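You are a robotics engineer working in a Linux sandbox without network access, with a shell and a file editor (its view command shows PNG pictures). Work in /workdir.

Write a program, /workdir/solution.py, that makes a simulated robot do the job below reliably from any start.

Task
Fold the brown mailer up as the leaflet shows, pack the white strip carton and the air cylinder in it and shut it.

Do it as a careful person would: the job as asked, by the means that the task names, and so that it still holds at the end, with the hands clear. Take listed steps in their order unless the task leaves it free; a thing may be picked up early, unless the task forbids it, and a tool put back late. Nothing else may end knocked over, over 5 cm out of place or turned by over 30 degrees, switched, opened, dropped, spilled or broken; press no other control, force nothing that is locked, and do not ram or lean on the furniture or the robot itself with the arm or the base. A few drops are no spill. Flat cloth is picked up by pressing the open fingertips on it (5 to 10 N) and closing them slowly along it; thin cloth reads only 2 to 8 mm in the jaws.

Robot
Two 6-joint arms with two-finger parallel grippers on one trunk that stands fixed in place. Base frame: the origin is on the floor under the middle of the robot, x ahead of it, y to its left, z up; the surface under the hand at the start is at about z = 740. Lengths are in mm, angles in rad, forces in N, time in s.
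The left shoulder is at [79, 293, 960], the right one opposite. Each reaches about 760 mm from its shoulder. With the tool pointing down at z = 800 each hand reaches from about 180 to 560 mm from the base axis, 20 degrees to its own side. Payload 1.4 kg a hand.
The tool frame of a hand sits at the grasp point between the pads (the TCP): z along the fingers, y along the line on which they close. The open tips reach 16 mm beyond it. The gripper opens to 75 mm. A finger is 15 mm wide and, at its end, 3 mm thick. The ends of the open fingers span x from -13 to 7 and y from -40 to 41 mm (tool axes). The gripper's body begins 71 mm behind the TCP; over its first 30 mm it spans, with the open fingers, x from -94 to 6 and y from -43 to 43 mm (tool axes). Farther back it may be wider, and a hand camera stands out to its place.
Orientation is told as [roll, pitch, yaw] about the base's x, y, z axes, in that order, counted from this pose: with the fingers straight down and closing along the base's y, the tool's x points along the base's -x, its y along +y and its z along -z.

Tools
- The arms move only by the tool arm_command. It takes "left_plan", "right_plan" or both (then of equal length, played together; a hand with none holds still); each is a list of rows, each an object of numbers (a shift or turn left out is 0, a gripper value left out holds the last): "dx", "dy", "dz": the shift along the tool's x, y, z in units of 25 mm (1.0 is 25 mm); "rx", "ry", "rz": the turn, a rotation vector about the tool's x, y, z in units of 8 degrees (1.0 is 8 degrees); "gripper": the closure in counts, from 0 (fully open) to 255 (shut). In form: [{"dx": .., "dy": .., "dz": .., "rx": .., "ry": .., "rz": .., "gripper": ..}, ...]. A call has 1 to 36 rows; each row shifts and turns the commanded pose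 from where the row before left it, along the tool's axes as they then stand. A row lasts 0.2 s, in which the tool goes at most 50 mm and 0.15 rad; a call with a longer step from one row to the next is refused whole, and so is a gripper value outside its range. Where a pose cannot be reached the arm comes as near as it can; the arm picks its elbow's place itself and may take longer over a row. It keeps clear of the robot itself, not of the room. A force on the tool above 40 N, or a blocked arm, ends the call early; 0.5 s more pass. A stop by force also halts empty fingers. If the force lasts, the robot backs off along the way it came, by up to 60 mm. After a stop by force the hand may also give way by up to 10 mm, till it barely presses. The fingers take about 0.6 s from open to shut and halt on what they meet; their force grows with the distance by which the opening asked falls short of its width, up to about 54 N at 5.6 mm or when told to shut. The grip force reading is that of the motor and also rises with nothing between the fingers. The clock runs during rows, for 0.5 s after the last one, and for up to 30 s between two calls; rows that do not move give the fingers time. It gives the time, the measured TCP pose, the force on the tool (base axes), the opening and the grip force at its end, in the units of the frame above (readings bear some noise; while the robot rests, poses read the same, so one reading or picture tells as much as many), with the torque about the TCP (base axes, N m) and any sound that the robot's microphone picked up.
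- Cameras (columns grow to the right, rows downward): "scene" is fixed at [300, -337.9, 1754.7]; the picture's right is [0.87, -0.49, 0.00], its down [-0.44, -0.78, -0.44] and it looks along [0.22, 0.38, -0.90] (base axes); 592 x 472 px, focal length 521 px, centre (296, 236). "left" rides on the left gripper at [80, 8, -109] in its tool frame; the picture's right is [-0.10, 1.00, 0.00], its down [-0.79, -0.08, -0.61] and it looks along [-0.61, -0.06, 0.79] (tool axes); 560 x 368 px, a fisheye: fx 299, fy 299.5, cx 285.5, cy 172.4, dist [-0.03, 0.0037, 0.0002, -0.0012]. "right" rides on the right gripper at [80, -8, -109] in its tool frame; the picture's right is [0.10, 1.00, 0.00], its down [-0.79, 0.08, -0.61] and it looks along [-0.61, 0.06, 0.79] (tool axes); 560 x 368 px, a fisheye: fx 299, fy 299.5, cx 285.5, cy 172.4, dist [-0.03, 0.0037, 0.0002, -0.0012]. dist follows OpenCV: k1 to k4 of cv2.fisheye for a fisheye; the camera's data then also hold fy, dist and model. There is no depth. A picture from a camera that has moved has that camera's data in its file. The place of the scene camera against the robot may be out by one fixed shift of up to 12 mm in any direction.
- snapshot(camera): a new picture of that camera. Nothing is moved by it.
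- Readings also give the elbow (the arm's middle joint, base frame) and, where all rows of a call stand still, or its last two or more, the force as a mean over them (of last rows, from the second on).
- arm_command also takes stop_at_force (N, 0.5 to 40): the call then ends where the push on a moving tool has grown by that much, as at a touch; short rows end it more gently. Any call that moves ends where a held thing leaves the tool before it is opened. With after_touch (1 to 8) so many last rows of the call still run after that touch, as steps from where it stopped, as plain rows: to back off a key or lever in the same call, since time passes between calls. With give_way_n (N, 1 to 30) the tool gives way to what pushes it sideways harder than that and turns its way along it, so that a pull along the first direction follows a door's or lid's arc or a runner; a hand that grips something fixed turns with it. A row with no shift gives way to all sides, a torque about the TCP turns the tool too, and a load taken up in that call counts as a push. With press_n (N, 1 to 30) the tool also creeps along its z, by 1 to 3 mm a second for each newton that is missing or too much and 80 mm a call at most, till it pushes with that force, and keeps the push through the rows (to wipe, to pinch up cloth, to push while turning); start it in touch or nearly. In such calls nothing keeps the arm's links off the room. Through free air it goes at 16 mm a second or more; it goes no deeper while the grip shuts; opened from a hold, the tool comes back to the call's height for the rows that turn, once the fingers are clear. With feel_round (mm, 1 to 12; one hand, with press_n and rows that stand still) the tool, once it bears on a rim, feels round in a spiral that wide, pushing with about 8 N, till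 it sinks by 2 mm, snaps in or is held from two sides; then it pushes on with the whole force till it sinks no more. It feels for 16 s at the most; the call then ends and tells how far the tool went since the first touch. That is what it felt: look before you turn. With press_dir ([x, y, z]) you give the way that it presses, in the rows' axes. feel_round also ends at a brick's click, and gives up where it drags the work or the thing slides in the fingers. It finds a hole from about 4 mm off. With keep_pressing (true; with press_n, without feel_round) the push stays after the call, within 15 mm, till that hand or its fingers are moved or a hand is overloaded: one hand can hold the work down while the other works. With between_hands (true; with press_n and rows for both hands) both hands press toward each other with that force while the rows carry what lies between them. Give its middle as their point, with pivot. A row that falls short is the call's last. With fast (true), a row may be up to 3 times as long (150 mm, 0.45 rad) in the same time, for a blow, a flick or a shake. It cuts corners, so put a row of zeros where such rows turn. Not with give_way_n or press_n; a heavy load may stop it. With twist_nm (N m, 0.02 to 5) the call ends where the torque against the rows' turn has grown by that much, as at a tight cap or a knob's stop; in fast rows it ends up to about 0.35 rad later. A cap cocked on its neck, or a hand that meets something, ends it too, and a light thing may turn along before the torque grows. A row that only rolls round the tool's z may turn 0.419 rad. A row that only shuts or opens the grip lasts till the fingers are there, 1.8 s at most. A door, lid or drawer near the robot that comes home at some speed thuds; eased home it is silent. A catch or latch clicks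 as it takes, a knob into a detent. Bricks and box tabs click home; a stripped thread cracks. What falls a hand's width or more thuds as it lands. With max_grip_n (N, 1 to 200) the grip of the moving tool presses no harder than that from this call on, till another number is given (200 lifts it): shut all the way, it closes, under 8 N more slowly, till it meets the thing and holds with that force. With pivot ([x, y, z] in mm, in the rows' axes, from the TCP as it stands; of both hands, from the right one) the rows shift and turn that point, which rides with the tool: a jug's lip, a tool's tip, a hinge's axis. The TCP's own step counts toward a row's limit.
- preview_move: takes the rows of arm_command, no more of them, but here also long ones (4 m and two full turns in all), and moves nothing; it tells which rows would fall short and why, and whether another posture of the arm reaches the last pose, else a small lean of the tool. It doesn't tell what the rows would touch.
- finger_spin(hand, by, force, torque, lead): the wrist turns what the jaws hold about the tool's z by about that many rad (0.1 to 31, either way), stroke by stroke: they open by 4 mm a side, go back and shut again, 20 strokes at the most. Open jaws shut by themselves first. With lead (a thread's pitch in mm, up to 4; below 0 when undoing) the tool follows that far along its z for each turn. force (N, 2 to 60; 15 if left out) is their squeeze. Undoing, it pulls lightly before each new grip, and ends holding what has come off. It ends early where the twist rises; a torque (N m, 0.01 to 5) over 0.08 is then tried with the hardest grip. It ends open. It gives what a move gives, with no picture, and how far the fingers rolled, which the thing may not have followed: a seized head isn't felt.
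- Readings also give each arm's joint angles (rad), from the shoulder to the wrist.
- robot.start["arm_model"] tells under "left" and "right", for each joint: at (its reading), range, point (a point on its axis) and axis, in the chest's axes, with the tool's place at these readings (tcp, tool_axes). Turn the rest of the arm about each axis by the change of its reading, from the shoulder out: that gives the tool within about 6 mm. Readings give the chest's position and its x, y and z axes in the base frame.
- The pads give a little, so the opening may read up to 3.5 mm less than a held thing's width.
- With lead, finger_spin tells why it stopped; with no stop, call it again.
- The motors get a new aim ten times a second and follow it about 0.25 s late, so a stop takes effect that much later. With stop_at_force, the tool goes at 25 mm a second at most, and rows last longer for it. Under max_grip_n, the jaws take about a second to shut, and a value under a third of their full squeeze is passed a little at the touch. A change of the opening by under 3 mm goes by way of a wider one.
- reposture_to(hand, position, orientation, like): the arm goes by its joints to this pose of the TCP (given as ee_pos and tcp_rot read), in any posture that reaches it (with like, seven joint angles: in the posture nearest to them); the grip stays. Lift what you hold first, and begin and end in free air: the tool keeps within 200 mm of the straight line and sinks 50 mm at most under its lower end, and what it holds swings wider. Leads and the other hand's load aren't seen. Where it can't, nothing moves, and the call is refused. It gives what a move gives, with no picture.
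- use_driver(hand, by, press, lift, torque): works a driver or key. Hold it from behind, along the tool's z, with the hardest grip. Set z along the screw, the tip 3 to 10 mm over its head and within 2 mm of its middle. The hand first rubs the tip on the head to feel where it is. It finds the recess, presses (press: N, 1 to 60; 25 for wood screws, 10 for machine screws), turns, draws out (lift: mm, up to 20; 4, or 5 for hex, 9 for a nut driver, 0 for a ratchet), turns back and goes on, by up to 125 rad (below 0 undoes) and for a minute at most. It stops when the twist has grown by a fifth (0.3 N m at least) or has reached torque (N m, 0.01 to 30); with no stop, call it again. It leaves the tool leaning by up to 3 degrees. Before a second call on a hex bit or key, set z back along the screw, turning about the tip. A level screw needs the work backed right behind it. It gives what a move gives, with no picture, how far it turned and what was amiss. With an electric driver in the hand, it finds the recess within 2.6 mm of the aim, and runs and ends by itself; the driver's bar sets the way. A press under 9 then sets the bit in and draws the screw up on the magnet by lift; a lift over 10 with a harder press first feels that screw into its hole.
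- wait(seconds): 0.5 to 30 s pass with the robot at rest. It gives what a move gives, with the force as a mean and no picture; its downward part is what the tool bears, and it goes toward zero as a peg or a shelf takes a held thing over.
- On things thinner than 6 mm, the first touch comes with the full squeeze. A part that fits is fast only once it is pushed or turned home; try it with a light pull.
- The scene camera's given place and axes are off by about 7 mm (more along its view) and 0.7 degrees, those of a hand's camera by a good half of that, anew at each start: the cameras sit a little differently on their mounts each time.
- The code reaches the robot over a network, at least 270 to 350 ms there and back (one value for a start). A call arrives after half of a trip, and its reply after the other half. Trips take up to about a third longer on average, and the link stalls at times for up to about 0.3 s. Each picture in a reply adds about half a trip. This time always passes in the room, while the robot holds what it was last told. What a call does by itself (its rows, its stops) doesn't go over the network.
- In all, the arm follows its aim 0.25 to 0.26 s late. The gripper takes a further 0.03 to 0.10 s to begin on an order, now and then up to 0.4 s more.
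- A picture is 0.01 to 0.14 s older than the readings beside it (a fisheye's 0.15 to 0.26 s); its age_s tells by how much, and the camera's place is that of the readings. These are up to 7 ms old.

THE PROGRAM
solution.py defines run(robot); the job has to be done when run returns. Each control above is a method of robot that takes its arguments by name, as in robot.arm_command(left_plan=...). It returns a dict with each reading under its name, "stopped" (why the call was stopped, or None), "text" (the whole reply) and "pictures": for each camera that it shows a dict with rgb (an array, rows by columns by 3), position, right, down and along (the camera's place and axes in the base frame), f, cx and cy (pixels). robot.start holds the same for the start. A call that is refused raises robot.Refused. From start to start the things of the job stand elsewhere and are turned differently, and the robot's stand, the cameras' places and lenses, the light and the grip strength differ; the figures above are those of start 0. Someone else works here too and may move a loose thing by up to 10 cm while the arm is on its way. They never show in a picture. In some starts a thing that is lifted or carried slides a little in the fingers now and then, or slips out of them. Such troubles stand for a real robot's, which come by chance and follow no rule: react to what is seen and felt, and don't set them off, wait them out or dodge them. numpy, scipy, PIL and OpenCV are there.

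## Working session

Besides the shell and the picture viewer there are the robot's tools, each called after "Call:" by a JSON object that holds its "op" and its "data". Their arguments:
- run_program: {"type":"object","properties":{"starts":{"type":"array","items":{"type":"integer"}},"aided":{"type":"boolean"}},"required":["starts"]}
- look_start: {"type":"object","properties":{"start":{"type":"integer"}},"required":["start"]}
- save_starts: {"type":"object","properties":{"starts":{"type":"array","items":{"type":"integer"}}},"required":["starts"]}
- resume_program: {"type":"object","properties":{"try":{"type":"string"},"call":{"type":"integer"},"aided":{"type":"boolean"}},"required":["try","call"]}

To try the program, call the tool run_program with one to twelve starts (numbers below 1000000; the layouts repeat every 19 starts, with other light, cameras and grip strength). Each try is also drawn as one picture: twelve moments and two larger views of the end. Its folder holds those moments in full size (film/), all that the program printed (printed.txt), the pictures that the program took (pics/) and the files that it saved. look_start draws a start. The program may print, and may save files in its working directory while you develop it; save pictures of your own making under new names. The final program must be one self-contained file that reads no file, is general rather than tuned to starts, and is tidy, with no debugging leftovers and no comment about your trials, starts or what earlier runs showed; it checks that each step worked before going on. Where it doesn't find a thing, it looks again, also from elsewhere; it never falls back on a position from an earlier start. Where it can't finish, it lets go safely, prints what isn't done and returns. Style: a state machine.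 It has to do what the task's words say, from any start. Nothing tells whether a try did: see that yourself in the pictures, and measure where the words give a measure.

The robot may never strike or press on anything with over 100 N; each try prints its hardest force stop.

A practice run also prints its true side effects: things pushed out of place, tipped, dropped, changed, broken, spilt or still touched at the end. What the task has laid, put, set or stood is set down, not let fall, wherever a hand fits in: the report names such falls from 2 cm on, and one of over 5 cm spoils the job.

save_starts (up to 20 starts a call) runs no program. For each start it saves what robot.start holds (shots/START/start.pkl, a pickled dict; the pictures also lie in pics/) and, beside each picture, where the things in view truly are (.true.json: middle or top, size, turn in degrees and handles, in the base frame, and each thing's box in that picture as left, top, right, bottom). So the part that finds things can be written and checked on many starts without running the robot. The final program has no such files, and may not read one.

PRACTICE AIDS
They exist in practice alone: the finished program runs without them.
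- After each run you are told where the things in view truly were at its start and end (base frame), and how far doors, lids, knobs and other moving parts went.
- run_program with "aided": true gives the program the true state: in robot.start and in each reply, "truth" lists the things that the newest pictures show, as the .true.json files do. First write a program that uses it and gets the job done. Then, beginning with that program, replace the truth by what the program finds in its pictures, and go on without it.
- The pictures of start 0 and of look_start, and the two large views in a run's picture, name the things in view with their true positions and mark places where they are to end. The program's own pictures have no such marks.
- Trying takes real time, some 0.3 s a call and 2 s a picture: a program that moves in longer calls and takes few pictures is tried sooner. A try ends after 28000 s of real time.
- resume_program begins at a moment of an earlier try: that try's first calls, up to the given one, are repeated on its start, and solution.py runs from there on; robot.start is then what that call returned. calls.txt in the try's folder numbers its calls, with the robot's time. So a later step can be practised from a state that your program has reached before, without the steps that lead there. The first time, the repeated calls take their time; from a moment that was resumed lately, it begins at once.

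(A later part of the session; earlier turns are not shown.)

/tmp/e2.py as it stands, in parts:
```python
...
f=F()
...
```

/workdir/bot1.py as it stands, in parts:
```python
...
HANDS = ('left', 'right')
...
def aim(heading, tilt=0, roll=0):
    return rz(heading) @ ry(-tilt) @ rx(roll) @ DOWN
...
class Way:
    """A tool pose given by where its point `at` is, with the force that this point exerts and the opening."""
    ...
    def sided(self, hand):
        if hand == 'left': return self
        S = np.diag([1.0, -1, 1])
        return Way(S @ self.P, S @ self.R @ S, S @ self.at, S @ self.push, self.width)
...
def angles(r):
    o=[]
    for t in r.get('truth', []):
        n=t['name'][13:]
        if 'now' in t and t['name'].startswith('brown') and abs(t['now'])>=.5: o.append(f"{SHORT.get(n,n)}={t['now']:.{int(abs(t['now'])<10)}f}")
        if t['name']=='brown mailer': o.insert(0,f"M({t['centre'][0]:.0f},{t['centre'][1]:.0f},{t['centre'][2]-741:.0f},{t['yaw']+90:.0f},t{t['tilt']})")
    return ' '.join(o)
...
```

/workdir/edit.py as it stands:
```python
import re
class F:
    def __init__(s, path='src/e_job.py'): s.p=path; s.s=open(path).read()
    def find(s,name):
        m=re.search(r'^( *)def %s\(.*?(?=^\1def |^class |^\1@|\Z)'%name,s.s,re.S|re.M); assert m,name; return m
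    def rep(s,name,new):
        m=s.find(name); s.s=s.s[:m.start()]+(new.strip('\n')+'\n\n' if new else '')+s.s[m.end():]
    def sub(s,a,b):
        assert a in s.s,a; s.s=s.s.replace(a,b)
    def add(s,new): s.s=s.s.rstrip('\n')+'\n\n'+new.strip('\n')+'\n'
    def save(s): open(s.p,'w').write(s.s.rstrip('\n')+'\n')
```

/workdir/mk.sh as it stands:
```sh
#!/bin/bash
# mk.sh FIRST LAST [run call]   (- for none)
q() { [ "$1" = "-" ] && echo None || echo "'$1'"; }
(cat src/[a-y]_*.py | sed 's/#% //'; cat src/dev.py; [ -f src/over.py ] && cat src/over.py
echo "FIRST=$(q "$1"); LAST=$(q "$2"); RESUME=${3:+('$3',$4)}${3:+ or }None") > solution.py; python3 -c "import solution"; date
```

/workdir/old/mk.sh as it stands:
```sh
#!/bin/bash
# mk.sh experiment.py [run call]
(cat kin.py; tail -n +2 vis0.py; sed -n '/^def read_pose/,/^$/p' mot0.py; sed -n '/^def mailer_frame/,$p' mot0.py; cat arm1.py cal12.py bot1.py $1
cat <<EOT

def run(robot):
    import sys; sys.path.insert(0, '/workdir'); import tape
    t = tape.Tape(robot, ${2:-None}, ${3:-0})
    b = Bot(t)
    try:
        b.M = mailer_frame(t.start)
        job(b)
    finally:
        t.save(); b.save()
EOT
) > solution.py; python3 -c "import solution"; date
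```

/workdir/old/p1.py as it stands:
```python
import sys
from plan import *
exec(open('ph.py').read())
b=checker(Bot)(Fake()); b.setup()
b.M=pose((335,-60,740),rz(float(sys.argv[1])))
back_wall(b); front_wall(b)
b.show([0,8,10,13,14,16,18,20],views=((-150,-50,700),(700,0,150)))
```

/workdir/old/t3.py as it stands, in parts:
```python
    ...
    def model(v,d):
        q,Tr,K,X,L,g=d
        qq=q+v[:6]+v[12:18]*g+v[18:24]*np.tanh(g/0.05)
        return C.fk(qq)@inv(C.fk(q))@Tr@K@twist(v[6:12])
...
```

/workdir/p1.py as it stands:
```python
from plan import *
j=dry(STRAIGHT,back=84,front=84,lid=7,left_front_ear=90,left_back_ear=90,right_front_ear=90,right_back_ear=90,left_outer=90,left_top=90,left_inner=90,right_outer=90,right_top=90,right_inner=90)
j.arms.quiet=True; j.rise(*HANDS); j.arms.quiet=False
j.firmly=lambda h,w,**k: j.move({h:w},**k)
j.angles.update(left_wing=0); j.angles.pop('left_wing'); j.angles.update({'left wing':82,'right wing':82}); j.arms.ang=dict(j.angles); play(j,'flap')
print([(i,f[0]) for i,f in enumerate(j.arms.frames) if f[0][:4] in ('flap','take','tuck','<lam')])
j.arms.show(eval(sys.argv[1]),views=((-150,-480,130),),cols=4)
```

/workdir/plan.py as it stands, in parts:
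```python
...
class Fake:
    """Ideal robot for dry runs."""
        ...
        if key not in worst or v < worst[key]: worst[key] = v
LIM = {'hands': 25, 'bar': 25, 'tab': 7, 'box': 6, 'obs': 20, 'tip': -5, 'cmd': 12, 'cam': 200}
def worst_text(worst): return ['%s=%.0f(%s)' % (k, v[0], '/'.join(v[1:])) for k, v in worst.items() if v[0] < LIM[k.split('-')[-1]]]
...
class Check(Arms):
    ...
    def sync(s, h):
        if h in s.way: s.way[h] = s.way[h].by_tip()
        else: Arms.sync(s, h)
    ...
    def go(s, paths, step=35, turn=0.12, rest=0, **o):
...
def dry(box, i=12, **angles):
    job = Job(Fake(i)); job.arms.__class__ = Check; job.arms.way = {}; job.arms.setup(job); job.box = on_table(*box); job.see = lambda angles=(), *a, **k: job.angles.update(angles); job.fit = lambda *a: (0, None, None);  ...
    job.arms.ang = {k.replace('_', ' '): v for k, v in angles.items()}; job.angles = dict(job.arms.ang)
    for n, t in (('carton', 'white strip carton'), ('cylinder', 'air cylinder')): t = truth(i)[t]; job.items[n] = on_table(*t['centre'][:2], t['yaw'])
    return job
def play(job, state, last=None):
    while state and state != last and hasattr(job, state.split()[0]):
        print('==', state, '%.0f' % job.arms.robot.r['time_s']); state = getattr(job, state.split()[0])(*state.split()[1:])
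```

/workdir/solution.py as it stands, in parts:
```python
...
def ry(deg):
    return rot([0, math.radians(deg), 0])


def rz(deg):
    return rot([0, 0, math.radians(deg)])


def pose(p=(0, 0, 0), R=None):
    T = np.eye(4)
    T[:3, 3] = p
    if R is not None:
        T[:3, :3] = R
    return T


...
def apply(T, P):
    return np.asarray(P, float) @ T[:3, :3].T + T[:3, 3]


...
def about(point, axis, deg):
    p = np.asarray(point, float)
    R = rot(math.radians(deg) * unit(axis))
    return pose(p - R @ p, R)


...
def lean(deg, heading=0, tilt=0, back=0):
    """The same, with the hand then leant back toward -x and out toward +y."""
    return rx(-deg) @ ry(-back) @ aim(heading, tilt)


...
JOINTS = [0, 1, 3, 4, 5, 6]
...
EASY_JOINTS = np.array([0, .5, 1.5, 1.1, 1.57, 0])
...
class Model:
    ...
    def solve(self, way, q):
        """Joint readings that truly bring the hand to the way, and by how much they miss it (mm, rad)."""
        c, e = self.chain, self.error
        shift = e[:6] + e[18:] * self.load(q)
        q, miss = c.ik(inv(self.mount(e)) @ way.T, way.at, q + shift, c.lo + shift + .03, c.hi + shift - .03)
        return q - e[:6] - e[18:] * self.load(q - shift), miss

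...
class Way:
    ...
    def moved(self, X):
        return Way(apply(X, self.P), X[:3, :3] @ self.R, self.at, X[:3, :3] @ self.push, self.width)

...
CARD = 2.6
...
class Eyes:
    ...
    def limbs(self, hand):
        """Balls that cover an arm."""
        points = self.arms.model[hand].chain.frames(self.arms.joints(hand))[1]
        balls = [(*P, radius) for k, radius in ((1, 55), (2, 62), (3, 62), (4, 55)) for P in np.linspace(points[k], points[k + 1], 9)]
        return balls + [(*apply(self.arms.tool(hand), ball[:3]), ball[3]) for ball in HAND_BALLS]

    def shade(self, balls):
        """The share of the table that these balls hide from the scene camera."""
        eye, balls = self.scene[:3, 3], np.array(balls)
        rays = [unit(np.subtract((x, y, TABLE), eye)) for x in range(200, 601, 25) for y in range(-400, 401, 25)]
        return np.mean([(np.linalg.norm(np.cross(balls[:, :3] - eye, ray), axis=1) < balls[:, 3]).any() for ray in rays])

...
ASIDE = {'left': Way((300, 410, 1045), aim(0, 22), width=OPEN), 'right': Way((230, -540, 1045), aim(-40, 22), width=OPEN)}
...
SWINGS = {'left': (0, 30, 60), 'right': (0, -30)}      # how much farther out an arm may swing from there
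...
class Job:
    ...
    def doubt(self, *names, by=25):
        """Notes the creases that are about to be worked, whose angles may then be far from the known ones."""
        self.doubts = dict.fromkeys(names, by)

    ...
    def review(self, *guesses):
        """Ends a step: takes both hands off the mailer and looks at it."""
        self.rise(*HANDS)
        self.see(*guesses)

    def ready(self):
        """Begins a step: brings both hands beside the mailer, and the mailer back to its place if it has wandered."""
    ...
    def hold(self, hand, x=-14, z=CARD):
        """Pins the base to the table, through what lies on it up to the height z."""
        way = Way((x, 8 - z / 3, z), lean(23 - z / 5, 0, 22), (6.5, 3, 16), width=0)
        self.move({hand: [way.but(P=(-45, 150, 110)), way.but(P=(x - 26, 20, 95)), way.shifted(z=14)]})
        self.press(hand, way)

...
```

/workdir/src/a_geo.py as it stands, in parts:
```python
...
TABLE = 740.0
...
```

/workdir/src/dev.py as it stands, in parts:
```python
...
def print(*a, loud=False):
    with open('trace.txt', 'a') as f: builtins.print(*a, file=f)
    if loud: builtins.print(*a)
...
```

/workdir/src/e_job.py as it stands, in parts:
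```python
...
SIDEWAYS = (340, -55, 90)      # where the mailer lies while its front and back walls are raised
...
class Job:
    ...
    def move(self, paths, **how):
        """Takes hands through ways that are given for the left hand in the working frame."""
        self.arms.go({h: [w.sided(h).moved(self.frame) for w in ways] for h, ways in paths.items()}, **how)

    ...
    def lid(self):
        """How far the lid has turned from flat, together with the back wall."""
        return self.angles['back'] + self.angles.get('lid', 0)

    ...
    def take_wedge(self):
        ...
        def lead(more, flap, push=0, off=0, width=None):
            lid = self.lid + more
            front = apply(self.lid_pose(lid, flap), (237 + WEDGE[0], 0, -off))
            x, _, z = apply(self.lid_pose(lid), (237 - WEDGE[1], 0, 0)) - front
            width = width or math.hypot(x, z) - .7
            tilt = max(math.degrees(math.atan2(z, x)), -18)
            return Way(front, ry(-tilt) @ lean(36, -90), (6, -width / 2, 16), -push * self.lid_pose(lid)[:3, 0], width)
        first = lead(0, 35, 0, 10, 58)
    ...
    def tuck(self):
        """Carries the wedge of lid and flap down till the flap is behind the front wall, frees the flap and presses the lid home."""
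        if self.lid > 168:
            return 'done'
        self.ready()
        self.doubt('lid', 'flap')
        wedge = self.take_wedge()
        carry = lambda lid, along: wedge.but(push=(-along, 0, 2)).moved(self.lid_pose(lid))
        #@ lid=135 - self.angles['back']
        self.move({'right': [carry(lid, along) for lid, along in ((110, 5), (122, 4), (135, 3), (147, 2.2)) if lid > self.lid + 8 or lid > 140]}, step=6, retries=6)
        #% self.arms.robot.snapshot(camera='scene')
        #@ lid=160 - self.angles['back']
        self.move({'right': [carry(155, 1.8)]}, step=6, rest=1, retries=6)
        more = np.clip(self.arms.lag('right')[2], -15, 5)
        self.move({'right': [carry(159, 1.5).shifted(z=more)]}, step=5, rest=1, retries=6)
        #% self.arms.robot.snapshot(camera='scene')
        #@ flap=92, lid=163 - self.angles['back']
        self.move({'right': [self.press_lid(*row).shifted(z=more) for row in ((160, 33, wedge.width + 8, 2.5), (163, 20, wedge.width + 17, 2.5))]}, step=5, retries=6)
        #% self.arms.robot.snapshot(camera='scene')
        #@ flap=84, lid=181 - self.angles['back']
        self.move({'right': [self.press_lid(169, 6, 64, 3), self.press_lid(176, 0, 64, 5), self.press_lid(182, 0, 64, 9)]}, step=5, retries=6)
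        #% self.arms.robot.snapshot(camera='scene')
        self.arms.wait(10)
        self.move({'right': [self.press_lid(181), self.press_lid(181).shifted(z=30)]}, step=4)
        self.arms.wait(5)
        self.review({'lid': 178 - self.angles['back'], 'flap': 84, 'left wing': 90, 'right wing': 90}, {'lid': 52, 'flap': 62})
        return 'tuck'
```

View /workdir/pics/m.png

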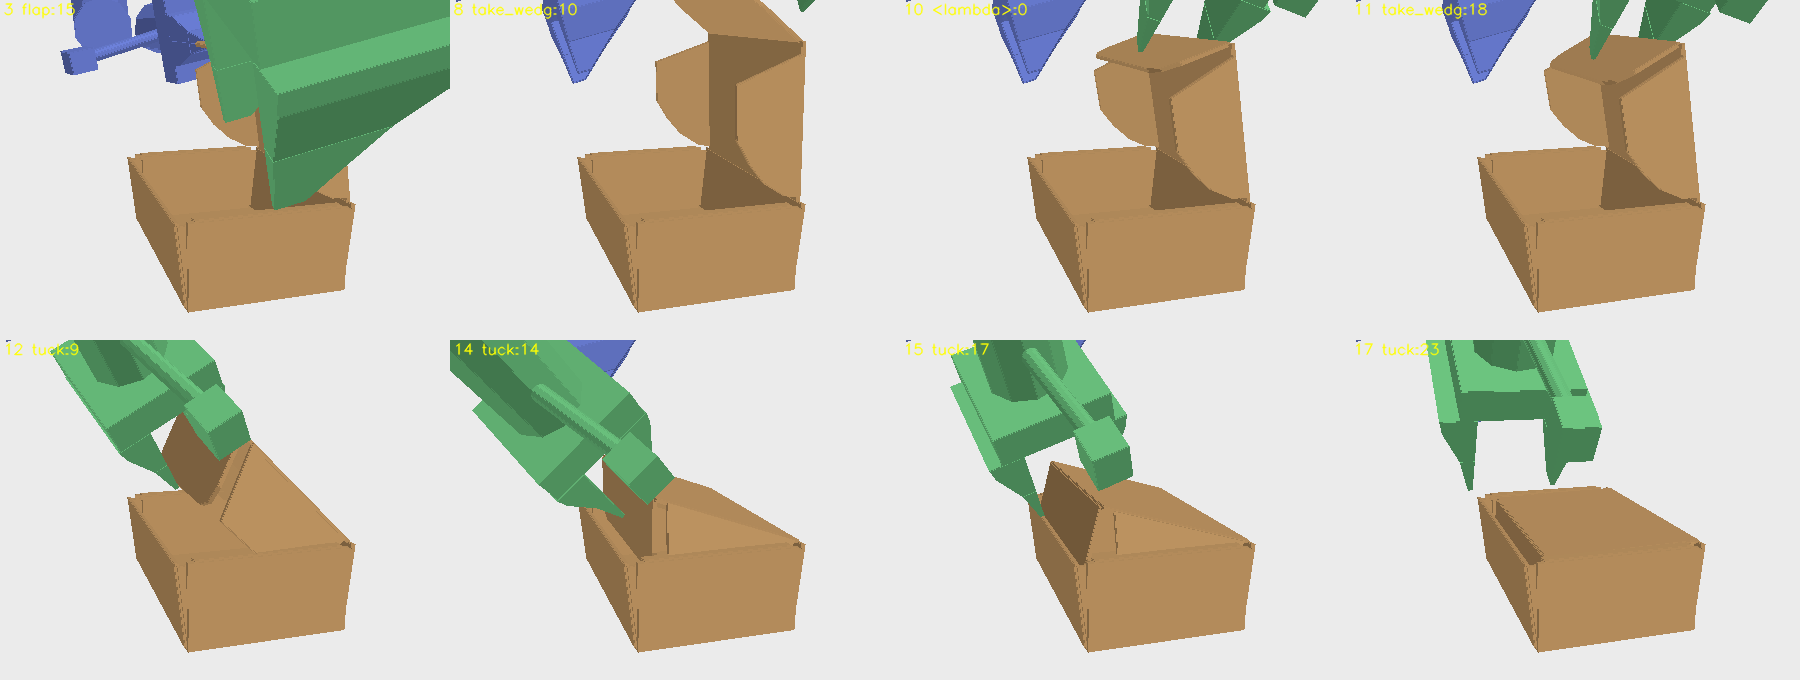

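```bash
cd /workdir; sed -i 's/tilt = max(math.degrees(math.atan2(z, x)), -18)/tilt = max(math.degrees(math.atan2(z, x)), 6 - flap \/ 4.5)/; s/lean(36, -90)/lean(40, -90)/g; s/#@ lid=135 - self/#@ lid=147 - self/' src/e_job.py; python3 p1.py '[3]' | head -12
cat > p7.py <<'E'
from plan import *
j=dry(SIDEWAYS)
j.arms.quiet=True; j.arms.go({h: [Way((330, 270, TABLE + 130), aim(), width=0).sided(h)] for h in HANDS}); j.arms.quiet=False
j.firmly=lambda h,w,**k: j.move({h:w},**k)
play(j,'crease_back','square'); j.angles.update(back=67); play(j,'square','pack carton')
j.arms.fake_width={'right':45,'left':32}
j.angles.update(lid=7); j.arms.ang['lid']=7
play(j,'pack carton','wing left')
print([(i,f[0]) for i,f in enumerate(j.arms.frames) if f[0].startswith(('latch','roll'))])
pickle.dump(j.arms.frames,open('/tmp/fr.pkl','wb'))
E
sed -i "s/'cam': 200/'cam': 185/" plan.py; timeout 550 python3 p7.py
```

```text
== flap 4
 3  16.4 flap:15      MISS left (0, 3) l-q4=0.03
 4  26.3 flap:19      MISS left (0, 1) l-q4=0.03
 6  31.1 flap:21      l-q5=0.17 l-jump=0.35
== flap 35
== tuck 35
 8  39.1 take_wedg:10 r-q4=0.15 r-jump=0.31
== tuck 80
[(1, 'flap:11'), (2, 'flap:12'), (3, 'flap:15'), (4, 'flap:19'), (5, 'flap:20'), (6, 'flap:21'), (8, 'take_wedg:10'), (9, 'take_wedg:12'), (10, '<lambda>:0'), (11, 'take_wedg:18'), (12, 'tuck:9'), (13, 'tuck:12'), (14, 'tuck:14'), (15, 'tuck:17'), (16, 'tuck:20'), (17, 'tuck:23')]
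== crease_back 2
14  37.9 crease_ba:8  l-q4=0.20
15  40.4 crease_ba:11 l-q4=0.20
== crease_front 40
27  67.0 pin_from_:6  r-box=-2(body/front)
== back_wall 67
28  70.1 back_wall:9  l-tab=3(body) r-box=-2(body/front) l-jump=0.44
29  74.6 back_wall:11 l-tab=6(body) r-box=-2(body/front)
30  85.9 back_wall:14 r-box=-2(body/front)
== back_wall 86
== front_wall 86
31  91.6 front_wal:10 r-box=2(body/front) r-obs=8(yawmotor/gauges) cam-cam=163(left)
32  94.3 front_wal:11 r-obs=8(yawmotor/gauges)
33  96.4 front_wal:13 r-obs=12(yawmotor/gauges)
34 101.1 front_wal:15 hands=19(body/finger+) l-box=6(finger-/front) cam-cam=182(right)
35 112.4 front_wal:18 hands=23(body/finger+)
36 118.5 front_wal:19 cam-cam=160(left)
== front_wall 119
== turn_back 119
37 121.2 slide:4      cam-cam=162(left)
38 122.5 slide:5      cam-cam=162(left)
39 125.8 slide:8      cam-cam=162(left)
40 127.1 slide:10     cam-cam=162(left)
41 131.2 slide:11     cam-cam=162(left)
== turn_back 131
42 135.7 slide:4      cam-cam=162(left)
43 137.0 slide:5      cam-cam=162(left)
44 140.3 slide:8      cam-cam=162(left)
45 141.6 slide:10     cam-cam=162(left)
46 145.7 slide:11     cam-cam=162(left)
== turn_back 146
== ears right 146
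47 148.4 rise:7       cam-cam=162(left)
52 161.9 front_ear:7  r-box=1(finger+/right front ear)
54 174.3 back_ear:3   r-obs=9(body/leaflet) r-jump=0.31
55 176.8 back_ear:5   r-obs=14(body/leaflet)
56 179.5 back_ear:7   r-box=-1(body/right wing)
== ears right 193
== ears left 193
63 206.4 front_ear:7  l-box=-0(finger-/left front ear)
64 216.3 front_ear:10 l-box=4(finger-/left front ear)
65 218.8 back_ear:3   l-tab=6(body) l-obs=13(body/leaflet) l-q4=0.06 l-jump=0.35
66 221.3 back_ear:5   l-obs=17(body/leaflet)
67 224.0 back_ear:7   l-box=-4(body/left wing)
68 233.9 back_ear:10  l-box=4(body/left wing)
== ears left 237
== square 237
72 246.1 square:9     l-box=1(finger-/left wing) l-obs=6(body/leaflet) MISS left (0, 4) l-q4=0.03 l-jump=0.31
73 248.8 square:11    l-box=2(finger-/left wing) l-obs=13(body/leaflet) r-box=0(yawmotor/flap) l-q4=0.03
74 251.1 square:13    r-box=3(body/lid) MISS left (0, 2) l-q4=0.03
75 255.4 square:16    l-q4=0.03
== crease_side left 264
84 278.1 take_edge:22 l-q4=0.12
85 280.6 take_edge:24 l-q4=0.12
86 282.5 take_edge:25 l-obs=18(wrist/board)
94 303.9 crease_si:19 l-box=-1(finger-/left inner)
95 310.4 crease_si:22 l-box=6(finger-/left inner)
== crease_side left 315
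== roll_side left 315
103 332.4 <lambda>:0   l-box=3(finger+/left front ear)
104 333.5 roll_side:24 l-box=3(finger+/left outer)
105 337.0 rise:7       l-box=3(finger+/left outer)
106 338.3 latch:5      l-box=1(finger+/left outer)
107 340.6 latch:6      l-box=-5(body/left top)
108 342.5 latch:8      l-box=-8(body/left top)
109 344.4 latch:8      l-box=-7(body/left top)
110 346.3 latch:8      l-box=-6(body/left top)
111 348.2 latch:8      l-box=-6(body/left top) cam-cam=181(left)
112 349.9 latch:8      l-box=-6(body/left top) cam-cam=169(left)
113 351.6 latch:8      l-box=-6(body/left top) cam-cam=169(left)
114 353.3 latch:8      l-box=-6(body/left top) cam-cam=169(left)
115 355.0 latch:8      l-box=-6(body/left top) cam-cam=169(left)
116 357.7 latch:13     l-box=-6(body/left top) cam-cam=181(left)
117 359.2 latch:14     l-box=-0(body/left top)
118 361.3 latch:15     l-box=5(finger+/left back ear)
== roll_side left 364
== crease_side right 364
125 378.2 take_edge:22 r-q4=0.19
126 380.7 take_edge:24 r-q4=0.19
127 382.6 take_edge:25 r-obs=8(yawmotor/gauges)
128 383.9 scoop:3      r-obs=5(yawmotor/gauges)
129 385.6 scoop:4      r-obs=11(yawmotor/gauges)
135 404.0 crease_si:19 r-box=-1(finger+/right inner)
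136 410.5 crease_si:22 r-box=6(finger+/right inner)
== crease_side right 415
== roll_side right 415
144 432.5 <lambda>:0   r-box=3(finger-/right front ear)
145 433.6 roll_side:24 r-box=3(finger-/right outer)
146 437.1 rise:7       r-box=3(finger-/right outer)
147 438.4 latch:5      r-box=1(finger-/right outer)
148 440.7 latch:6      r-box=-5(body/right top)
149 442.6 latch:8      r-box=-8(body/right top)
150 444.5 latch:8      r-box=-7(body/right top)
151 446.4 latch:8      r-box=-6(body/right top)
152 448.3 latch:8      r-box=-6(body/right top) cam-cam=183(right)
153 450.0 latch:8      r-box=-6(body/right top) cam-cam=172(right)
154 451.7 latch:8      r-box=-6(body/right top) cam-cam=172(right)
155 453.4 latch:8      r-box=-6(body/right top) cam-cam=172(right)
156 455.1 latch:8      r-box=-6(body/right top) cam-cam=172(right)
157 457.8 latch:13     r-box=-6(body/right top) cam-cam=183(right)
158 459.3 latch:14     r-box=-0(body/right top)
159 461.4 latch:15     r-box=5(finger-/right back ear)
== roll_side right 464
== pack carton 464
162 468.7 pick:18      r-obs=-23(finger-/gauges)
163 470.4 pick:19      r-obs=-6(body/gauges)
164 471.7 transfer:9   r-obs=-1(finger-/gauges)
165 476.6 transfer:10  r-obs=13(finger-/gauges)
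171 488.8 pack:12      r-box=5(finger+/front)
172 490.9 pack:13      r-box=5(yawmotor/flap)
175 498.4 rise:7       r-box=-1(finger-/flap)
== pack carton 498
== pack cylinder 498
181 517.6 transfer:11  l-box=1(yawmotor/flap)
182 519.1 set_down:3   l-box=1(yawmotor/flap)
183 520.6 set_down:4   l-box=1(yawmotor/flap)
184 522.7 set_down:5   l-box=1(yawmotor/flap)
186 528.3 rise:7       l-box=-1(finger+/flap)
== pack cylinder 528
[(100, 'roll_side:16'), (101, 'roll_side:18'), (104, 'roll_side:24'), (106, 'latch:5'), (107, 'latch:6'), (108, 'latch:8'), (109, 'latch:8'), (110, 'latch:8'), (111, 'latch:8'), (112, 'latch:8'), (113, 'latch:8'), (114, 'latch:8'), (115, 'latch:8'), (116, 'latch:13'), (117, 'latch:14'), (118, 'latch:15'), (141, 'roll_side:16'), (142, 'roll_side:18'), (145, 'roll_side:24'), (147, 'latch:5'), (148, 'latch:6'), (149, 'latch:8'), (150, 'latch:8'), (151, 'latch:8'), (152, 'latch:8'), (153, 'latch:8'), (154, 'latch:8'), (155, 'latch:8'), (156, 'latch:8'), (157, 'latch:13'), (158, 'latch:14'), (159, 'latch:15')]
```

```bash
cd /workdir; cat > /tmp/e5.py <<'E'
import sys; sys.path.insert(0,'/workdir')
from edit import F
f=F()
f.sub("Way((x, 220, 32), lean(73)), Way((x, 121, 25), lean(74))","Way((x, 220, 30), lean(70)), Way((x, 121, 27), lean(70))")
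f.sub("STRAIGHT = (385, 15, 0) ","STRAIGHT = (374, 15, 0) ")
f.sub("def ready(self):","def ready(self, room=32):")
f.sub("if not (-20 < x < 30 and","if not (-14 < x < room and")
f.sub("        self.ready()\n        self.doubt(front, back)","        self.ready(14)\n        self.doubt(front, back)")
f.sub("        self.ready()\n        self.hold('right')","        self.ready(14)\n        self.hold('right')")
f.sub("'cylinder': (pose((-18, 0, CARD), rz(90)), -48)","'cylinder': (pose((-18, 0, CARD + 1.5), ry(-5) @ rz(90)), -48)")
f.sub("The carton is set down aslant, for the wrist to clear the lid.","It is set down aslant, for the wrist to clear the lid.")
f.sub("60, CARD)\n        self.review()","60, CARD)\n        self.move({hand: [finger(-40, 170, 120)]})\n        self.review()")
f.save()
E
python3 /tmp/e5.py; ./mk.sh - -; cat > t1.py <<'E'
# offline test of overview / see on logged data
from plan import *
for i in (17,0,5):
    j=Job(Fake(i)); a=j.arms
    for h in HANDS:
        q=a.model[h].solve(ASIDE[h],EASY_JOINTS)[0]; full=np.zeros(7); full[JOINTS]=q; a.reading={**a.reading,h+'_joint angles':full}; a.sync(h)
    for h in HANDS:
        balls=np.array(j.eyes.limbs(h))
        print(i,h,[round(j.eyes.shade(np.c_[apply(about(a.model[h].root[:3,3],(0,0,1),d),balls[:,:3]),balls[:,3]]),2) for d in SWINGS[h]], [ASIDE[h].moved(about(a.model[h].root[:3,3],(0,0,1),d)).P.round() for d in SWINGS[h]])
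E
python3 t1.py; grep -n "def compare" src/dev.py; python3 -m pyflakes solution.py 2>/dev/null | head
```

```text
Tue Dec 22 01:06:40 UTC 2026
17 left [np.float64(0.77), np.float64(0.27), np.float64(0.0)] [array([ 300.,  410., 1045.]), array([ 213.,  515., 1045.]), array([  85.,  563., 1045.])]
17 right [np.float64(0.0), np.float64(0.0)] [array([ 230., -540., 1045.]), array([  87., -593., 1045.])]
0 left [np.float64(0.0), np.float64(0.0), np.float64(0.0)] [array([ 300.,  410., 1045.]), array([ 213.,  515., 1045.]), array([  85.,  563., 1045.])]
0 right [np.float64(0.0), np.float64(0.0)] [array([ 230., -540., 1045.]), array([  87., -593., 1045.])]
5 left [np.float64(0.0), np.float64(0.0), np.float64(0.0)] [array([ 300.,  410., 1045.]), array([ 213.,  515., 1045.]), array([  85.,  563., 1045.])]
5 right [np.float64(0.0), np.float64(0.0)] [array([ 230., -540., 1045.]), array([  87., -593., 1045.])]
41:    def compare(s, box, angles, sd, share):
47:    def compare_item(s, name, value, place):
```

Call:
{"op": "run_program", "data": {"starts": [19,22,25,27,28,29,30,32,34,35,36,37], "aided": true}}

```text
start 19: the program ran to its end; ended at 1548 s after 646 calls; force stops 0; side effects: none; picture: runs/057_start19/film.png
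truly, at the start (base frame, mm): brown mailer middle [430.0, 6.0, 741.0], turned -116.0 degrees; white strip carton middle [627.0, -292.0, 750.0], turned -51.0 degrees; brown mailer inside top [433.0, 5.0, 743.0], turned -116.0 degrees; air cylinder middle [553.0, 355.0, 749.0], turned -72.0 degrees; green plug gauge middle [532.0, -478.0, 782.0], turned -90.0 degrees; red plug gauge middle [532.0, -408.0, 782.0], turned -90.0 degrees; yellow oil bottle middle [562.0, -552.0, 790.0], turned -90.0 degrees; brown mailer front wall middle [349.0, 47.0, 741.0], turned to 0.0 degrees (shut 90.0, open 0.0); brown mailer left front ear middle [406.0, 159.0, 741.0], turned to -0.0 degrees (shut 90.0, open 0.0); brown mailer left outer wall middle [490.0, 127.0, 741.0], turned to -0.0 degrees (shut 90.0, open 0.0); brown mailer right front ear middle [294.0, -67.0, 741.0], turned to -0.0 degrees (shut 90.0, open 0.0); brown mailer left wall top middle [505.0, 159.0, 741.0], turned to 0.0 degrees (shut 90.0, open 0.0); brown mailer left inner wall middle [521.0, 189.0, 741.0], turned to 0.0 degrees (shut 90.0, open 0.0); brown mailer right outer wall middle [370.0, -114.0, 741.0], turned to -0.0 degrees (shut 90.0, open 0.0); brown mailer back wall middle [511.0, -34.0, 741.0], turned to -0.0 degrees (shut 90.0, open 0.0); brown mailer left back ear middle [566.0, 80.0, 741.0], turned to 0.0 degrees (shut 90.0, open 0.0)
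truly, at the end (base frame, mm): brown mailer middle [373.0, 17.0, 741.0], turned -91.0 degrees; white strip carton middle [406.0, 14.0, 753.0], turned 90.0 degrees; brown mailer inside top [377.0, 17.0, 743.0], turned -91.0 degrees; air cylinder middle [354.0, 23.0, 752.0], turned 89.0 degrees; brown mailer left wall top middle [376.0, 117.0, 805.0], turned to 80.6 degrees (shut 90.0, open 0.0); brown mailer right wall top middle [371.0, -84.0, 805.0], turned to 78.8 degrees (shut 90.0, open 0.0); brown mailer right lid wing middle [435.0, -100.0, 862.0], turned to 0.1 degrees (shut 90.0, open 0.0); brown mailer left lid wing middle [440.0, 130.0, 862.0], turned to 0.8 degrees (shut 90.0, open 0.0); brown mailer right front ear middle [337.0, -83.0, 772.0], turned to 89.5 degrees (shut 90.0, open 0.0); brown mailer left outer wall middle [376.0, 120.0, 773.0], turned to 89.6 degrees (shut 90.0, open 0.0); brown mailer right outer wall middle [371.0, -87.0, 773.0], turned to 89.6 degrees (shut 90.0, open 0.0); brown mailer left inner wall middle [376.0, 113.0, 775.0], turned to 98.7 degrees (shut 90.0, open 0.0); brown mailer right inner wall middle [371.0, -80.0, 775.0], turned to 100.5 degrees (shut 90.0, open 0.0); brown mailer left back ear middle [412.0, 116.0, 774.0], turned to 89.5 degrees (shut 90.0, open 0.0); brown mailer right back ear middle [407.0, -84.0, 774.0], turned to 89.5 degrees (shut 90.0, open 0.0); brown mailer front wall middle [314.0, 18.0, 773.0], turned to 88.3 degrees (shut 90.0, open 0.0)
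truly, parts that move: brown mailer front wall turns from 90 (shut) to 0 (open) degrees: 0 at the start, 0 to 138.9 on the way, 88.3 at the end; brown mailer left front ear turns from 90 (shut) to 0 (open) degrees: -0 at the start, -8.5 to 149.5 on the way, 89.5 at the end; brown mailer left outer wall turns from 90 (shut) to 0 (open) degrees: -0 at the start, -0.7 to 90.4 on the way, 89.6 at the end; brown mailer right front ear turns from 90 (shut) to 0 (open) degrees: -0 at the start, -8.5 to 146.3 on the way, 89.5 at the end; brown mailer left wall top turns from 90 (shut) to 0 (open) degrees: 0 at the start, -0.1 to 82.3 on the way, 80.6 at the end; brown mailer left inner wall turns from 90 (shut) to 0 (open) degrees: 0 at the start, -0.2 to 130.3 on the way, 98.7 at the end; brown mailer right outer wall turns from 90 (shut) to 0 (open) degrees: -0 at the start, -0.8 to 90.5 on the way, 89.6 at the end; brown mailer back wall turns from 90 (shut) to 0 (open) degrees: -0 at the start, -0 to 138.7 on the way, 84.2 at the end
TROUBLE 47 clear_table a pose is out of the right arm's reach [('clear_table', 1159), ('transfer', 1133), ('travel', 419)]
TROUBLE 65 clear_table a pose is out of the right arm's reach [('clear_table', 1159), ('transfer', 1133), ('travel', 419)]
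TROUBLE 85 clear_table a pose is out of the right arm's reach [('clear_table', 1159), ('transfer', 1133), ('travel', 419)]
TROUBLE 283 roll_side left a move was cut short (stopped in row 11 (left hand): the arm was blocked; the commanded pose is now  [('roll_side', 1524), ('latch', 1536), ('move', 914)]
TROUBLE 393 crease_side right a raised edge was missed [('crease_side', 1480), ('take_edge', 1243)]
TROUBLE 411 crease_side right a raised edge was missed [('crease_side', 1480), ('take_edge', 1243)]
TROUBLE 429 crease_side right a raised edge was missed [('crease_side', 1480), ('take_edge', 1243)]
TROUBLE 447 crease_side right a raised edge was missed [('crease_side', 1480), ('take_edge', 1243)]
TROUBLE 465 crease_side right a raised edge was missed [('crease_side', 1480), ('take_edge', 1243)]
END pack cylinder t=1547 ['M(373,17,-1.0)', 'LBe=90', 'LFe=90', 'Li=99', 'Lo=90', 'Lt=81', 'Lw=1', 'RBe=90', 'RFe=90', 'Ri=100', 'Ro=90', 'Rt=79']

start 22: the program ran to its end; ended at 803 s after 302 calls; force stops 0; side effects: none; picture: runs/057_start22/film.png
truly, at the start (base frame, mm): brown mailer middle [325.0, 156.0, 741.0], turned -118.0 degrees; white strip carton middle [496.0, -216.0, 750.0], turned -76.0 degrees; brown mailer inside top [329.0, 154.0, 743.0], turned -118.0 degrees; air cylinder middle [275.0, 361.0, 751.0], turned -19.0 degrees; red plug gauge middle [432.0, -408.0, 782.0], turned -90.0 degrees; green plug gauge middle [432.0, -478.0, 782.0], turned -90.0 degrees; brown mailer left front ear middle [306.0, 309.0, 741.0], turned to -0.0 degrees (shut 90.0, open 0.0); brown mailer front wall middle [245.0, 199.0, 742.0], turned to 0.0 degrees (shut 90.0, open 0.0); brown mailer left outer wall middle [389.0, 275.0, 741.0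], turned to -0.0 degrees (shut 90.0, open 0.0); brown mailer left wall top middle [405.0, 306.0, 741.0], turned to -0.0 degrees (shut 90.0, open 0.0); brown mailer left inner wall middle [421.0, 336.0, 741.0], turned to -0.0 degrees (shut 90.0, open 0.0); yellow oil bottle middle [462.0, -552.0, 790.0], turned -90.0 degrees; brown mailer left back ear middle [463.0, 226.0, 741.0], turned to 0.0 degrees (shut 90.0, open 0.0); brown mailer back wall middle [405.0, 114.0, 741.0], turned to -0.0 degrees (shut 90.0, open 0.0); brown mailer right front ear middle [187.0, 87.0, 741.0], turned to -0.0 degrees (shut 90.0, open 0.0); brown mailer right outer wall middle [262.0, 37.0, 741.0], turned to 0.0 degrees (shut 90.0, open 0.0)
truly, at the end (base frame, mm): brown mailer middle [408.0, 46.0, 799.0], turned -96.0 degrees; white strip carton middle [565.0, -313.0, 750.0], turned 25.0 degrees; brown mailer inside top [411.0, 46.0, 795.0], turned -96.0 degrees; air cylinder middle [569.0, 365.0, 749.0], turned 0.0 degrees; green plug gauge middle [432.0, -478.0, 782.0], turned -90.0 degrees; leaflet middle [245.0, 661.0, 873.0], turned 180.0 degrees; yellow oil bottle middle [462.0, -552.0, 790.0], turned -90.0 degrees; red plug gauge middle [432.0, -408.0, 782.0], turned -90.0 degrees; brown mailer left front ear middle [443.0, 144.0, 843.0], turned to 87.1 degrees (shut 90.0, open 0.0); brown mailer left wall top middle [473.0, 185.0, 811.0], turned to 36.2 degrees (shut 90.0, open 0.0); brown mailer left outer wall middle [445.0, 167.0, 805.0], turned to 48.9 degrees (shut 90.0, open 0.0); brown mailer left inner wall middle [483.0, 155.0, 815.0], turned to 75.0 degrees (shut 90.0, open 0.0); brown mailer left back ear middle [464.0, 143.0, 768.0], turned to 85.2 degrees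 (shut 90.0, open 0.0); brown mailer front wall middle [423.0, 44.0, 868.0], turned to 82.1 degrees (shut 90.0, open 0.0)
truly, parts that move: brown mailer left front ear turns from 90 (shut) to 0 (open) degrees: -0 at the start, -8.2 to 149.6 on the way, 87.1 at the end; brown mailer front wall turns from 90 (shut) to 0 (open) degrees: 0 at the start, 0 to 138.8 on the way, 82.1 at the end; brown mailer left outer wall turns from 90 (shut) to 0 (open) degrees: -0 at the start, -0 to 90.5 on the way, 48.9 at the end; brown mailer left wall top turns from 90 (shut) to 0 (open) degrees: -0 at the start, -0 to 67.5 on the way, 36.2 at the end; brown mailer left inner wall turns from 90 (shut) to 0 (open) degrees: -0 at the start, -0 to 129.1 on the way, 75 at the end; brown mailer left back ear turns from 90 (shut) to 0 (open) degrees: 0 at the start, -6.9 to 144.3 on the way, 85.2 at the end; brown mailer back wall turns from 90 (shut) to 0 (open) degrees: -0 at the start, -0 to 138.2 on the way, 75.8 at the end; brown mailer right front ear turns from 90 (shut) to 0 (open) degrees: -0 at the start, -8.2 to 145.8 on the way, 85.5 at the end
TROUBLE 258 roll_side left a move was cut short (stopped in row 4 (left hand): the arm was blocked (hand on something outside); [('roll_side', 1524), ('latch', 1536), ('move', 914)]
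END roll_side left t=802 ['M(408,46,-6.0 t76 z58)', 'F=82', 'LBe=85', 'LFe=87', 'Li=75', 'Lo=49', 'Lt=36']

start 25: the program ran to its end; ended at 1043 s after 414 calls; force stops 1, the hardest at 40 N; side effects: none; picture: runs/057_start25/film.png
truly, at the start (base frame, mm): brown mailer middle [302.0, 124.0, 742.0], turned -57.0 degrees; white strip carton middle [429.0, -245.0, 750.0], turned -133.0 degrees; brown mailer inside top [305.0, 126.0, 743.0], turned -57.0 degrees; air cylinder middle [419.0, 320.0, 752.0], turned -64.0 degrees; brown mailer right front ear middle [297.0, -30.0, 742.0], turned to -0.0 degrees (shut 90.0, open 0.0); brown mailer left back ear middle [307.0, 279.0, 742.0], turned to 0.0 degrees (shut 90.0, open 0.0); brown mailer left lid wing middle [389.0, 320.0, 741.0], turned to -0.0 degrees (shut 90.0, open 0.0); brown mailer back wall middle [378.0, 174.0, 741.0], turned to -0.0 degrees (shut 90.0, open 0.0); brown mailer right outer wall middle [376.0, 11.0, 742.0], turned to -0.0 degrees (shut 90.0, open 0.0); brown mailer left outer wall middle [228.0, 237.0, 742.0], turned to 0.0 degrees (shut 90.0, open 0.0); brown mailer lid middle [452.0, 223.0, 741.0], turned to -0.0 degrees (shut 90.0, open 0.0); brown mailer right wall top middle [396.0, -18.0, 742.0], turned to -0.0 degrees (shut 90.0, open 0.0); brown mailer front wall middle [227.0, 74.0, 742.0], turned to 0.0 degrees (shut 90.0, open 0.0); brown mailer left wall top middle [209.0, 266.0, 742.0], turned to -0.0 degrees (shut 90.0, open 0.0); brown mailer right inner wall middle [415.0, -46.0, 742.0], turned to -0.0 degrees (shut 90.0, open 0.0); brown mailer left inner wall middle [190.0, 295.0, 742.0], turned to -0.0 degrees (shut 90.0, open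 0.0)
truly, at the end (base frame, mm): brown mailer middle [409.0, 1.0, 741.0], turned -91.0 degrees; white strip carton middle [442.0, -1.0, 753.0], turned -92.0 degrees; brown mailer inside top [413.0, 1.0, 743.0], turned -91.0 degrees; air cylinder middle [388.0, -12.0, 752.0], turned -94.0 degrees; brown mailer right wall top middle [407.0, -99.0, 805.0], turned to 78.9 degrees (shut 90.0, open 0.0); brown mailer right lid wing middle [447.0, -95.0, 862.0], turned to 81.5 degrees (shut 90.0, open 0.0); brown mailer right front ear middle [370.0, -99.0, 774.0], turned to 89.5 degrees (shut 90.0, open 0.0); brown mailer right outer wall middle [407.0, -103.0, 773.0], turned to 89.6 degrees (shut 90.0, open 0.0); brown mailer right inner wall middle [407.0, -96.0, 775.0], turned to 100.3 degrees (shut 90.0, open 0.0); brown mailer right back ear middle [442.0, -100.0, 774.0], turned to 89.5 degrees (shut 90.0, open 0.0); brown mailer tuck flap middle [451.0, 0.0, 938.0], turned to 45.9 degrees (shut 90.0, open 0.0); brown mailer lid middle [472.0, 0.0, 862.0], turned to 6.0 degrees (shut 90.0, open 0.0); brown mailer front wall middle [346.0, 2.0, 773.0], turned to 83.4 degrees (shut 90.0, open 0.0); red plug gauge middle [432.0, -408.0, 782.0], turned -90.0 degrees; brown mailer back wall middle [470.0, 0.0, 773.0], turned to 85.0 degrees (shut 90.0, open 0.0); green plug gauge middle [432.0, -478.0, 782.0], turned -90.0 degrees
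truly, parts that move: brown mailer right front ear turns from 90 (shut) to 0 (open) degrees: -0 at the start, -7.4 to 145.9 on the way, 89.5 at the end; brown mailer left back ear turns from 90 (shut) to 0 (open) degrees: 0 at the start, -5.8 to 142.2 on the way, 89.5 at the end; brown mailer left lid wing turns from 90 (shut) to 0 (open) degrees: -0 at the start, -0 to 136.8 on the way, 80.1 at the end; brown mailer back wall turns from 90 (shut) to 0 (open) degrees: -0 at the start, -0.3 to 137.6 on the way, 85 at the end; brown mailer right outer wall turns from 90 (shut) to 0 (open) degrees: -0 at the start, -0 to 90.4 on the way, 89.6 at the end; brown mailer left outer wall turns from 90 (shut) to 0 (open) degrees: 0 at the start, 0 to 90.4 on the way, 89.6 at the end; brown mailer lid turns from 90 (shut) to 0 (open) degrees: -0 at the start, -0 to 24.3 on the way, 6 at the end; brown mailer right wall top turns from 90 (shut) to 0 (open) degrees: -0 at the start, -0.2 to 80.6 on the way, 78.9 at the end
TROUBLE 60 turn_blank a move was cut short (stopped in row 22 (left hand): the force on the tool passed its limit at 40 N  [('turn_blank', 1206), ('drag', 1193), ('go', 363)]
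TROUBLE 386 flap the card is not in the left hand [('flap', 1617), ('check_pinch', 1286)]
TROUBLE 400 flap the card is not in the left hand [('flap', 1617), ('check_pinch', 1286)]
END flap t=1041 ['M(409,1,-1.0)', 'B=85', 'flap=46', 'F=83', 'Lw=80', 'lid=6', 'RBe=90', 'RFe=90', 'Ri=100', 'Ro=90', 'Rt=79', 'Rw=82']

start 27: the program ran to its end; ended at 1621 s after 637 calls; force stops 0; side effects: none; picture: runs/057_start27/film.png
truly, at the start (base frame, mm): brown mailer middle [386.0, -60.0, 741.0], turned -85.0 degrees; white strip carton middle [686.0, -251.0, 750.0], turned -177.0 degrees; brown mailer inside top [390.0, -60.0, 743.0], turned -85.0 degrees; air cylinder middle [616.0, 219.0, 749.0], turned -121.0 degrees; leaflet middle [345.0, 611.0, 873.0], turned 180.0 degrees; red plug gauge middle [532.0, -458.0, 782.0], turned -90.0 degrees; green plug gauge middle [532.0, -528.0, 782.0], turned -90.0 degrees; brown mailer right inner wall middle [405.0, -264.0, 741.0], turned to 0.0 degrees (shut 90.0, open 0.0); brown mailer right front ear middle [309.0, -194.0, 741.0], turned to -0.0 degrees (shut 90.0, open 0.0); brown mailer right wall top middle [402.0, -229.0, 741.0], turned to 0.0 degrees (shut 90.0, open 0.0); brown mailer left inner wall middle [367.0, 143.0, 741.0], turned to 0.0 degrees (shut 90.0, open 0.0); brown mailer right outer wall middle [399.0, -195.0, 741.0], turned to -0.0 degrees (shut 90.0, open 0.0); yellow oil bottle middle [562.0, -602.0, 790.0], turned -90.0 degrees; brown mailer left wall top middle [370.0, 109.0, 741.0], turned to 0.0 degrees (shut 90.0, open 0.0); brown mailer left outer wall middle [374.0, 74.0, 741.0], turned to -0.0 degrees (shut 90.0, open 0.0); brown mailer right back ear middle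 [487.0, -178.0, 741.0], turned to 0.0 degrees (shut 90.0, open 0.0)
truly, at the end (base frame, mm): brown mailer middle [354.0, 64.0, 741.0], turned -62.0 degrees; white strip carton middle [358.0, 54.0, 753.0], turned 96.0 degrees; brown mailer inside top [357.0, 65.0, 743.0], turned -62.0 degrees; air cylinder middle [532.0, 332.0, 749.0], turned 154.0 degrees; brown mailer left lid wing middle [357.0, 196.0, 862.0], turned to -0.3 degrees (shut 90.0, open 0.0); leaflet middle [345.0, 611.0, 873.0], turned 180.0 degrees; brown mailer tuck flap middle [408.0, 93.0, 947.0], turned to 0.9 degrees (shut 90.0, open 0.0); brown mailer left wall top middle [307.0, 152.0, 805.0], turned to 78.0 degrees (shut 90.0, open 0.0); brown mailer left back ear middle [339.0, 169.0, 775.0], turned to 89.6 degrees (shut 90.0, open 0.0); brown mailer left outer wall middle [305.0, 155.0, 773.0], turned to 89.6 degrees (shut 90.0, open 0.0); brown mailer left inner wall middle [309.0, 149.0, 775.0], turned to 101.2 degrees (shut 90.0, open 0.0); brown mailer lid middle [411.0, 94.0, 862.0], turned to 8.3 degrees (shut 90.0, open 0.0); green plug gauge middle [532.0, -528.0, 782.0], turned -90.0 degrees; red plug gauge middle [532.0, -458.0, 782.0], turned -90.0 degrees; brown mailer back wall middle [409.0, 93.0, 773.0], turned to 83.3 degrees (shut 90.0, open 0.0); yellow oil bottle middle [562.0, -602.0, 790.0], turned -90.0 degrees
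truly, parts that move: brown mailer right inner wall turns from 90 (shut) to 0 (open) degrees: 0 at the start, 0 to 135.3 on the way, 100.9 at the end; brown mailer right front ear turns from 90 (shut) to 0 (open) degrees: -0 at the start, -1.2 to 144.9 on the way, 89.5 at the end; brown mailer right wall top turns from 90 (shut) to 0 (open) degrees: 0 at the start, -2.1 to 80.4 on the way, 78.4 at the end; brown mailer left inner wall turns from 90 (shut) to 0 (open) degrees: 0 at the start, -0.1 to 128.6 on the way, 101.2 at the end; brown mailer right outer wall turns from 90 (shut) to 0 (open) degrees: -0 at the start, -0.1 to 90.4 on the way, 89.6 at the end; brown mailer left wall top turns from 90 (shut) to 0 (open) degrees: 0 at the start, 0 to 80.1 on the way, 78 at the end; brown mailer left outer wall turns from 90 (shut) to 0 (open) degrees: -0 at the start, -0.6 to 90.8 on the way, 89.6 at the end; brown mailer right back ear turns from 90 (shut) to 0 (open) degrees: 0 at the start, -7.2 to 135.6 on the way, 89.6 at the end
TROUBLE 277 crease_side right a raised edge was missed [('crease_side', 1480), ('take_edge', 1243)]
TROUBLE 295 crease_side right a raised edge was missed [('crease_side', 1480), ('take_edge', 1243)]
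TROUBLE 313 crease_side right a raised edge was missed [('crease_side', 1480), ('take_edge', 1243)]
TROUBLE 331 crease_side right a raised edge was missed [('crease_side', 1480), ('take_edge', 1243)]
TROUBLE 349 crease_side right a raised edge was missed [('crease_side', 1480), ('take_edge', 1243)]
TROUBLE 367 crease_side right a raised edge was missed [('crease_side', 1480), ('take_edge', 1243)]
TROUBLE 385 crease_side right a raised edge was missed [('crease_side', 1480), ('take_edge', 1243)]
TROUBLE 488 pack carton the carton was not found [('pack', 1553), ('transfer', 1127), ('pick', 1084)]
TROUBLE 508 pack carton the carton was not found [('pack', 1553), ('transfer', 1127), ('pick', 1084)]
TROUBLE 589 pack carton the carton could not be picked up [('pack', 1553), ('transfer', 1127), ('pick', 1096)]
TROUBLE 634 pack carton the carton could not be picked up [('pack', 1553), ('transfer', 1127), ('pick', 1096)]
END pack carton t=1620 ['M(354,64,28.0)', 'B=83', 'flap=1', 'LBe=90', 'Li=101', 'Lo=90', 'Lt=78', 'lid=8']

start 28: the program ran to its end; ended at 1333 s after 518 calls; force stops 0; side effects: none; picture: runs/057_start28/film.png
truly, at the start (base frame, mm): brown mailer middle [433.0, 15.0, 741.0], turned -61.0 degrees; white strip carton middle [575.0, -217.0, 752.0], turned 112.0 degrees; brown mailer inside top [436.0, 17.0, 743.0], turned -61.0 degrees; air cylinder middle [496.0, 403.0, 749.0], turned 145.0 degrees; brown mailer left wall top middle [350.0, 164.0, 741.0], turned to 0.0 degrees (shut 90.0, open 0.0); brown mailer left inner wall middle [333.0, 193.0, 741.0], turned to 0.0 degrees (shut 90.0, open 0.0); brown mailer left outer wall middle [367.0, 133.0, 741.0], turned to -0.0 degrees (shut 90.0, open 0.0); brown mailer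 left back ear middle [449.0, 169.0, 741.0], turned to 0.0 degrees (shut 90.0, open 0.0); brown mailer left front ear middle [293.0, 82.0, 741.0], turned to -0.0 degrees (shut 90.0, open 0.0); green plug gauge middle [532.0, -478.0, 782.0], turned -90.0 degrees; red plug gauge middle [532.0, -408.0, 782.0], turned -90.0 degrees; brown mailer left lid wing middle [534.0, 204.0, 741.0], turned to 0.0 degrees (shut 90.0, open 0.0); yellow oil bottle middle [562.0, -552.0, 790.0], turned -90.0 degrees; brown mailer back wall middle [512.0, 60.0, 741.0], turned to -0.0 degrees (shut 90.0, open 0.0); brown mailer front wall middle [354.0, -29.0, 741.0], turned to 0.0 degrees (shut 90.0, open 0.0); brown mailer lid middle [589.0, 103.0, 741.0], turned to -0.0 degrees (shut 90.0, open 0.0)
truly, at the end (base frame, mm): brown mailer middle [385.0, -4.0, 741.0], turned -94.0 degrees; white strip carton middle [416.0, -11.0, 753.0], turned -95.0 degrees; brown mailer inside top [389.0, -5.0, 743.0], turned -94.0 degrees; air cylinder middle [363.0, 5.0, 752.0], turned 87.0 degrees; leaflet middle [345.0, 661.0, 873.0], turned 180.0 degrees; brown mailer left lid wing middle [428.0, 87.0, 861.0], turned to 83.6 degrees (shut 90.0, open 0.0); green plug gauge middle [532.0, -478.0, 782.0], turned -90.0 degrees; brown mailer left wall top middle [392.0, 96.0, 805.0], turned to 77.0 degrees (shut 90.0, open 0.0); red plug gauge middle [532.0, -408.0, 782.0], turned -90.0 degrees; brown mailer left front ear middle [358.0, 98.0, 773.0], turned to 89.5 degrees (shut 90.0, open 0.0); yellow oil bottle middle [562.0, -552.0, 790.0], turned -90.0 degrees; brown mailer left outer wall middle [392.0, 99.0, 773.0], turned to 89.7 degrees (shut 90.0, open 0.0); brown mailer left inner wall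 middle [392.0, 92.0, 775.0], turned to 102.2 degrees (shut 90.0, open 0.0); brown mailer left back ear middle [426.0, 93.0, 773.0], turned to 89.5 degrees (shut 90.0, open 0.0)
truly, parts that move: brown mailer left wall top turns from 90 (shut) to 0 (open) degrees: 0 at the start, 0 to 81.9 on the way, 77 at the end; brown mailer left inner wall turns from 90 (shut) to 0 (open) degrees: 0 at the start, 0 to 131.7 on the way, 102.2 at the end; brown mailer left outer wall turns from 90 (shut) to 0 (open) degrees: -0 at the start, -0.8 to 90.4 on the way, 89.7 at the end; brown mailer left back ear turns from 90 (shut) to 0 (open) degrees: 0 at the start, -11.2 to 142.6 on the way, 89.5 at the end; brown mailer left front ear turns from 90 (shut) to 0 (open) degrees: -0 at the start, -8 to 147.9 on the way, 89.5 at the end; brown mailer left lid wing turns from 90 (shut) to 0 (open) degrees: 0 at the start, 0 to 141.9 on the way, 83.6 at the end; brown mailer back wall turns from 90 (shut) to 0 (open) degrees: -0 at the start, -0 to 140.3 on the way, 86.8 at the end; brown mailer front wall turns from 90 (shut) to 0 (open) degrees: 0 at the start, 0 to 138.7 on the way, 87.3 at the end
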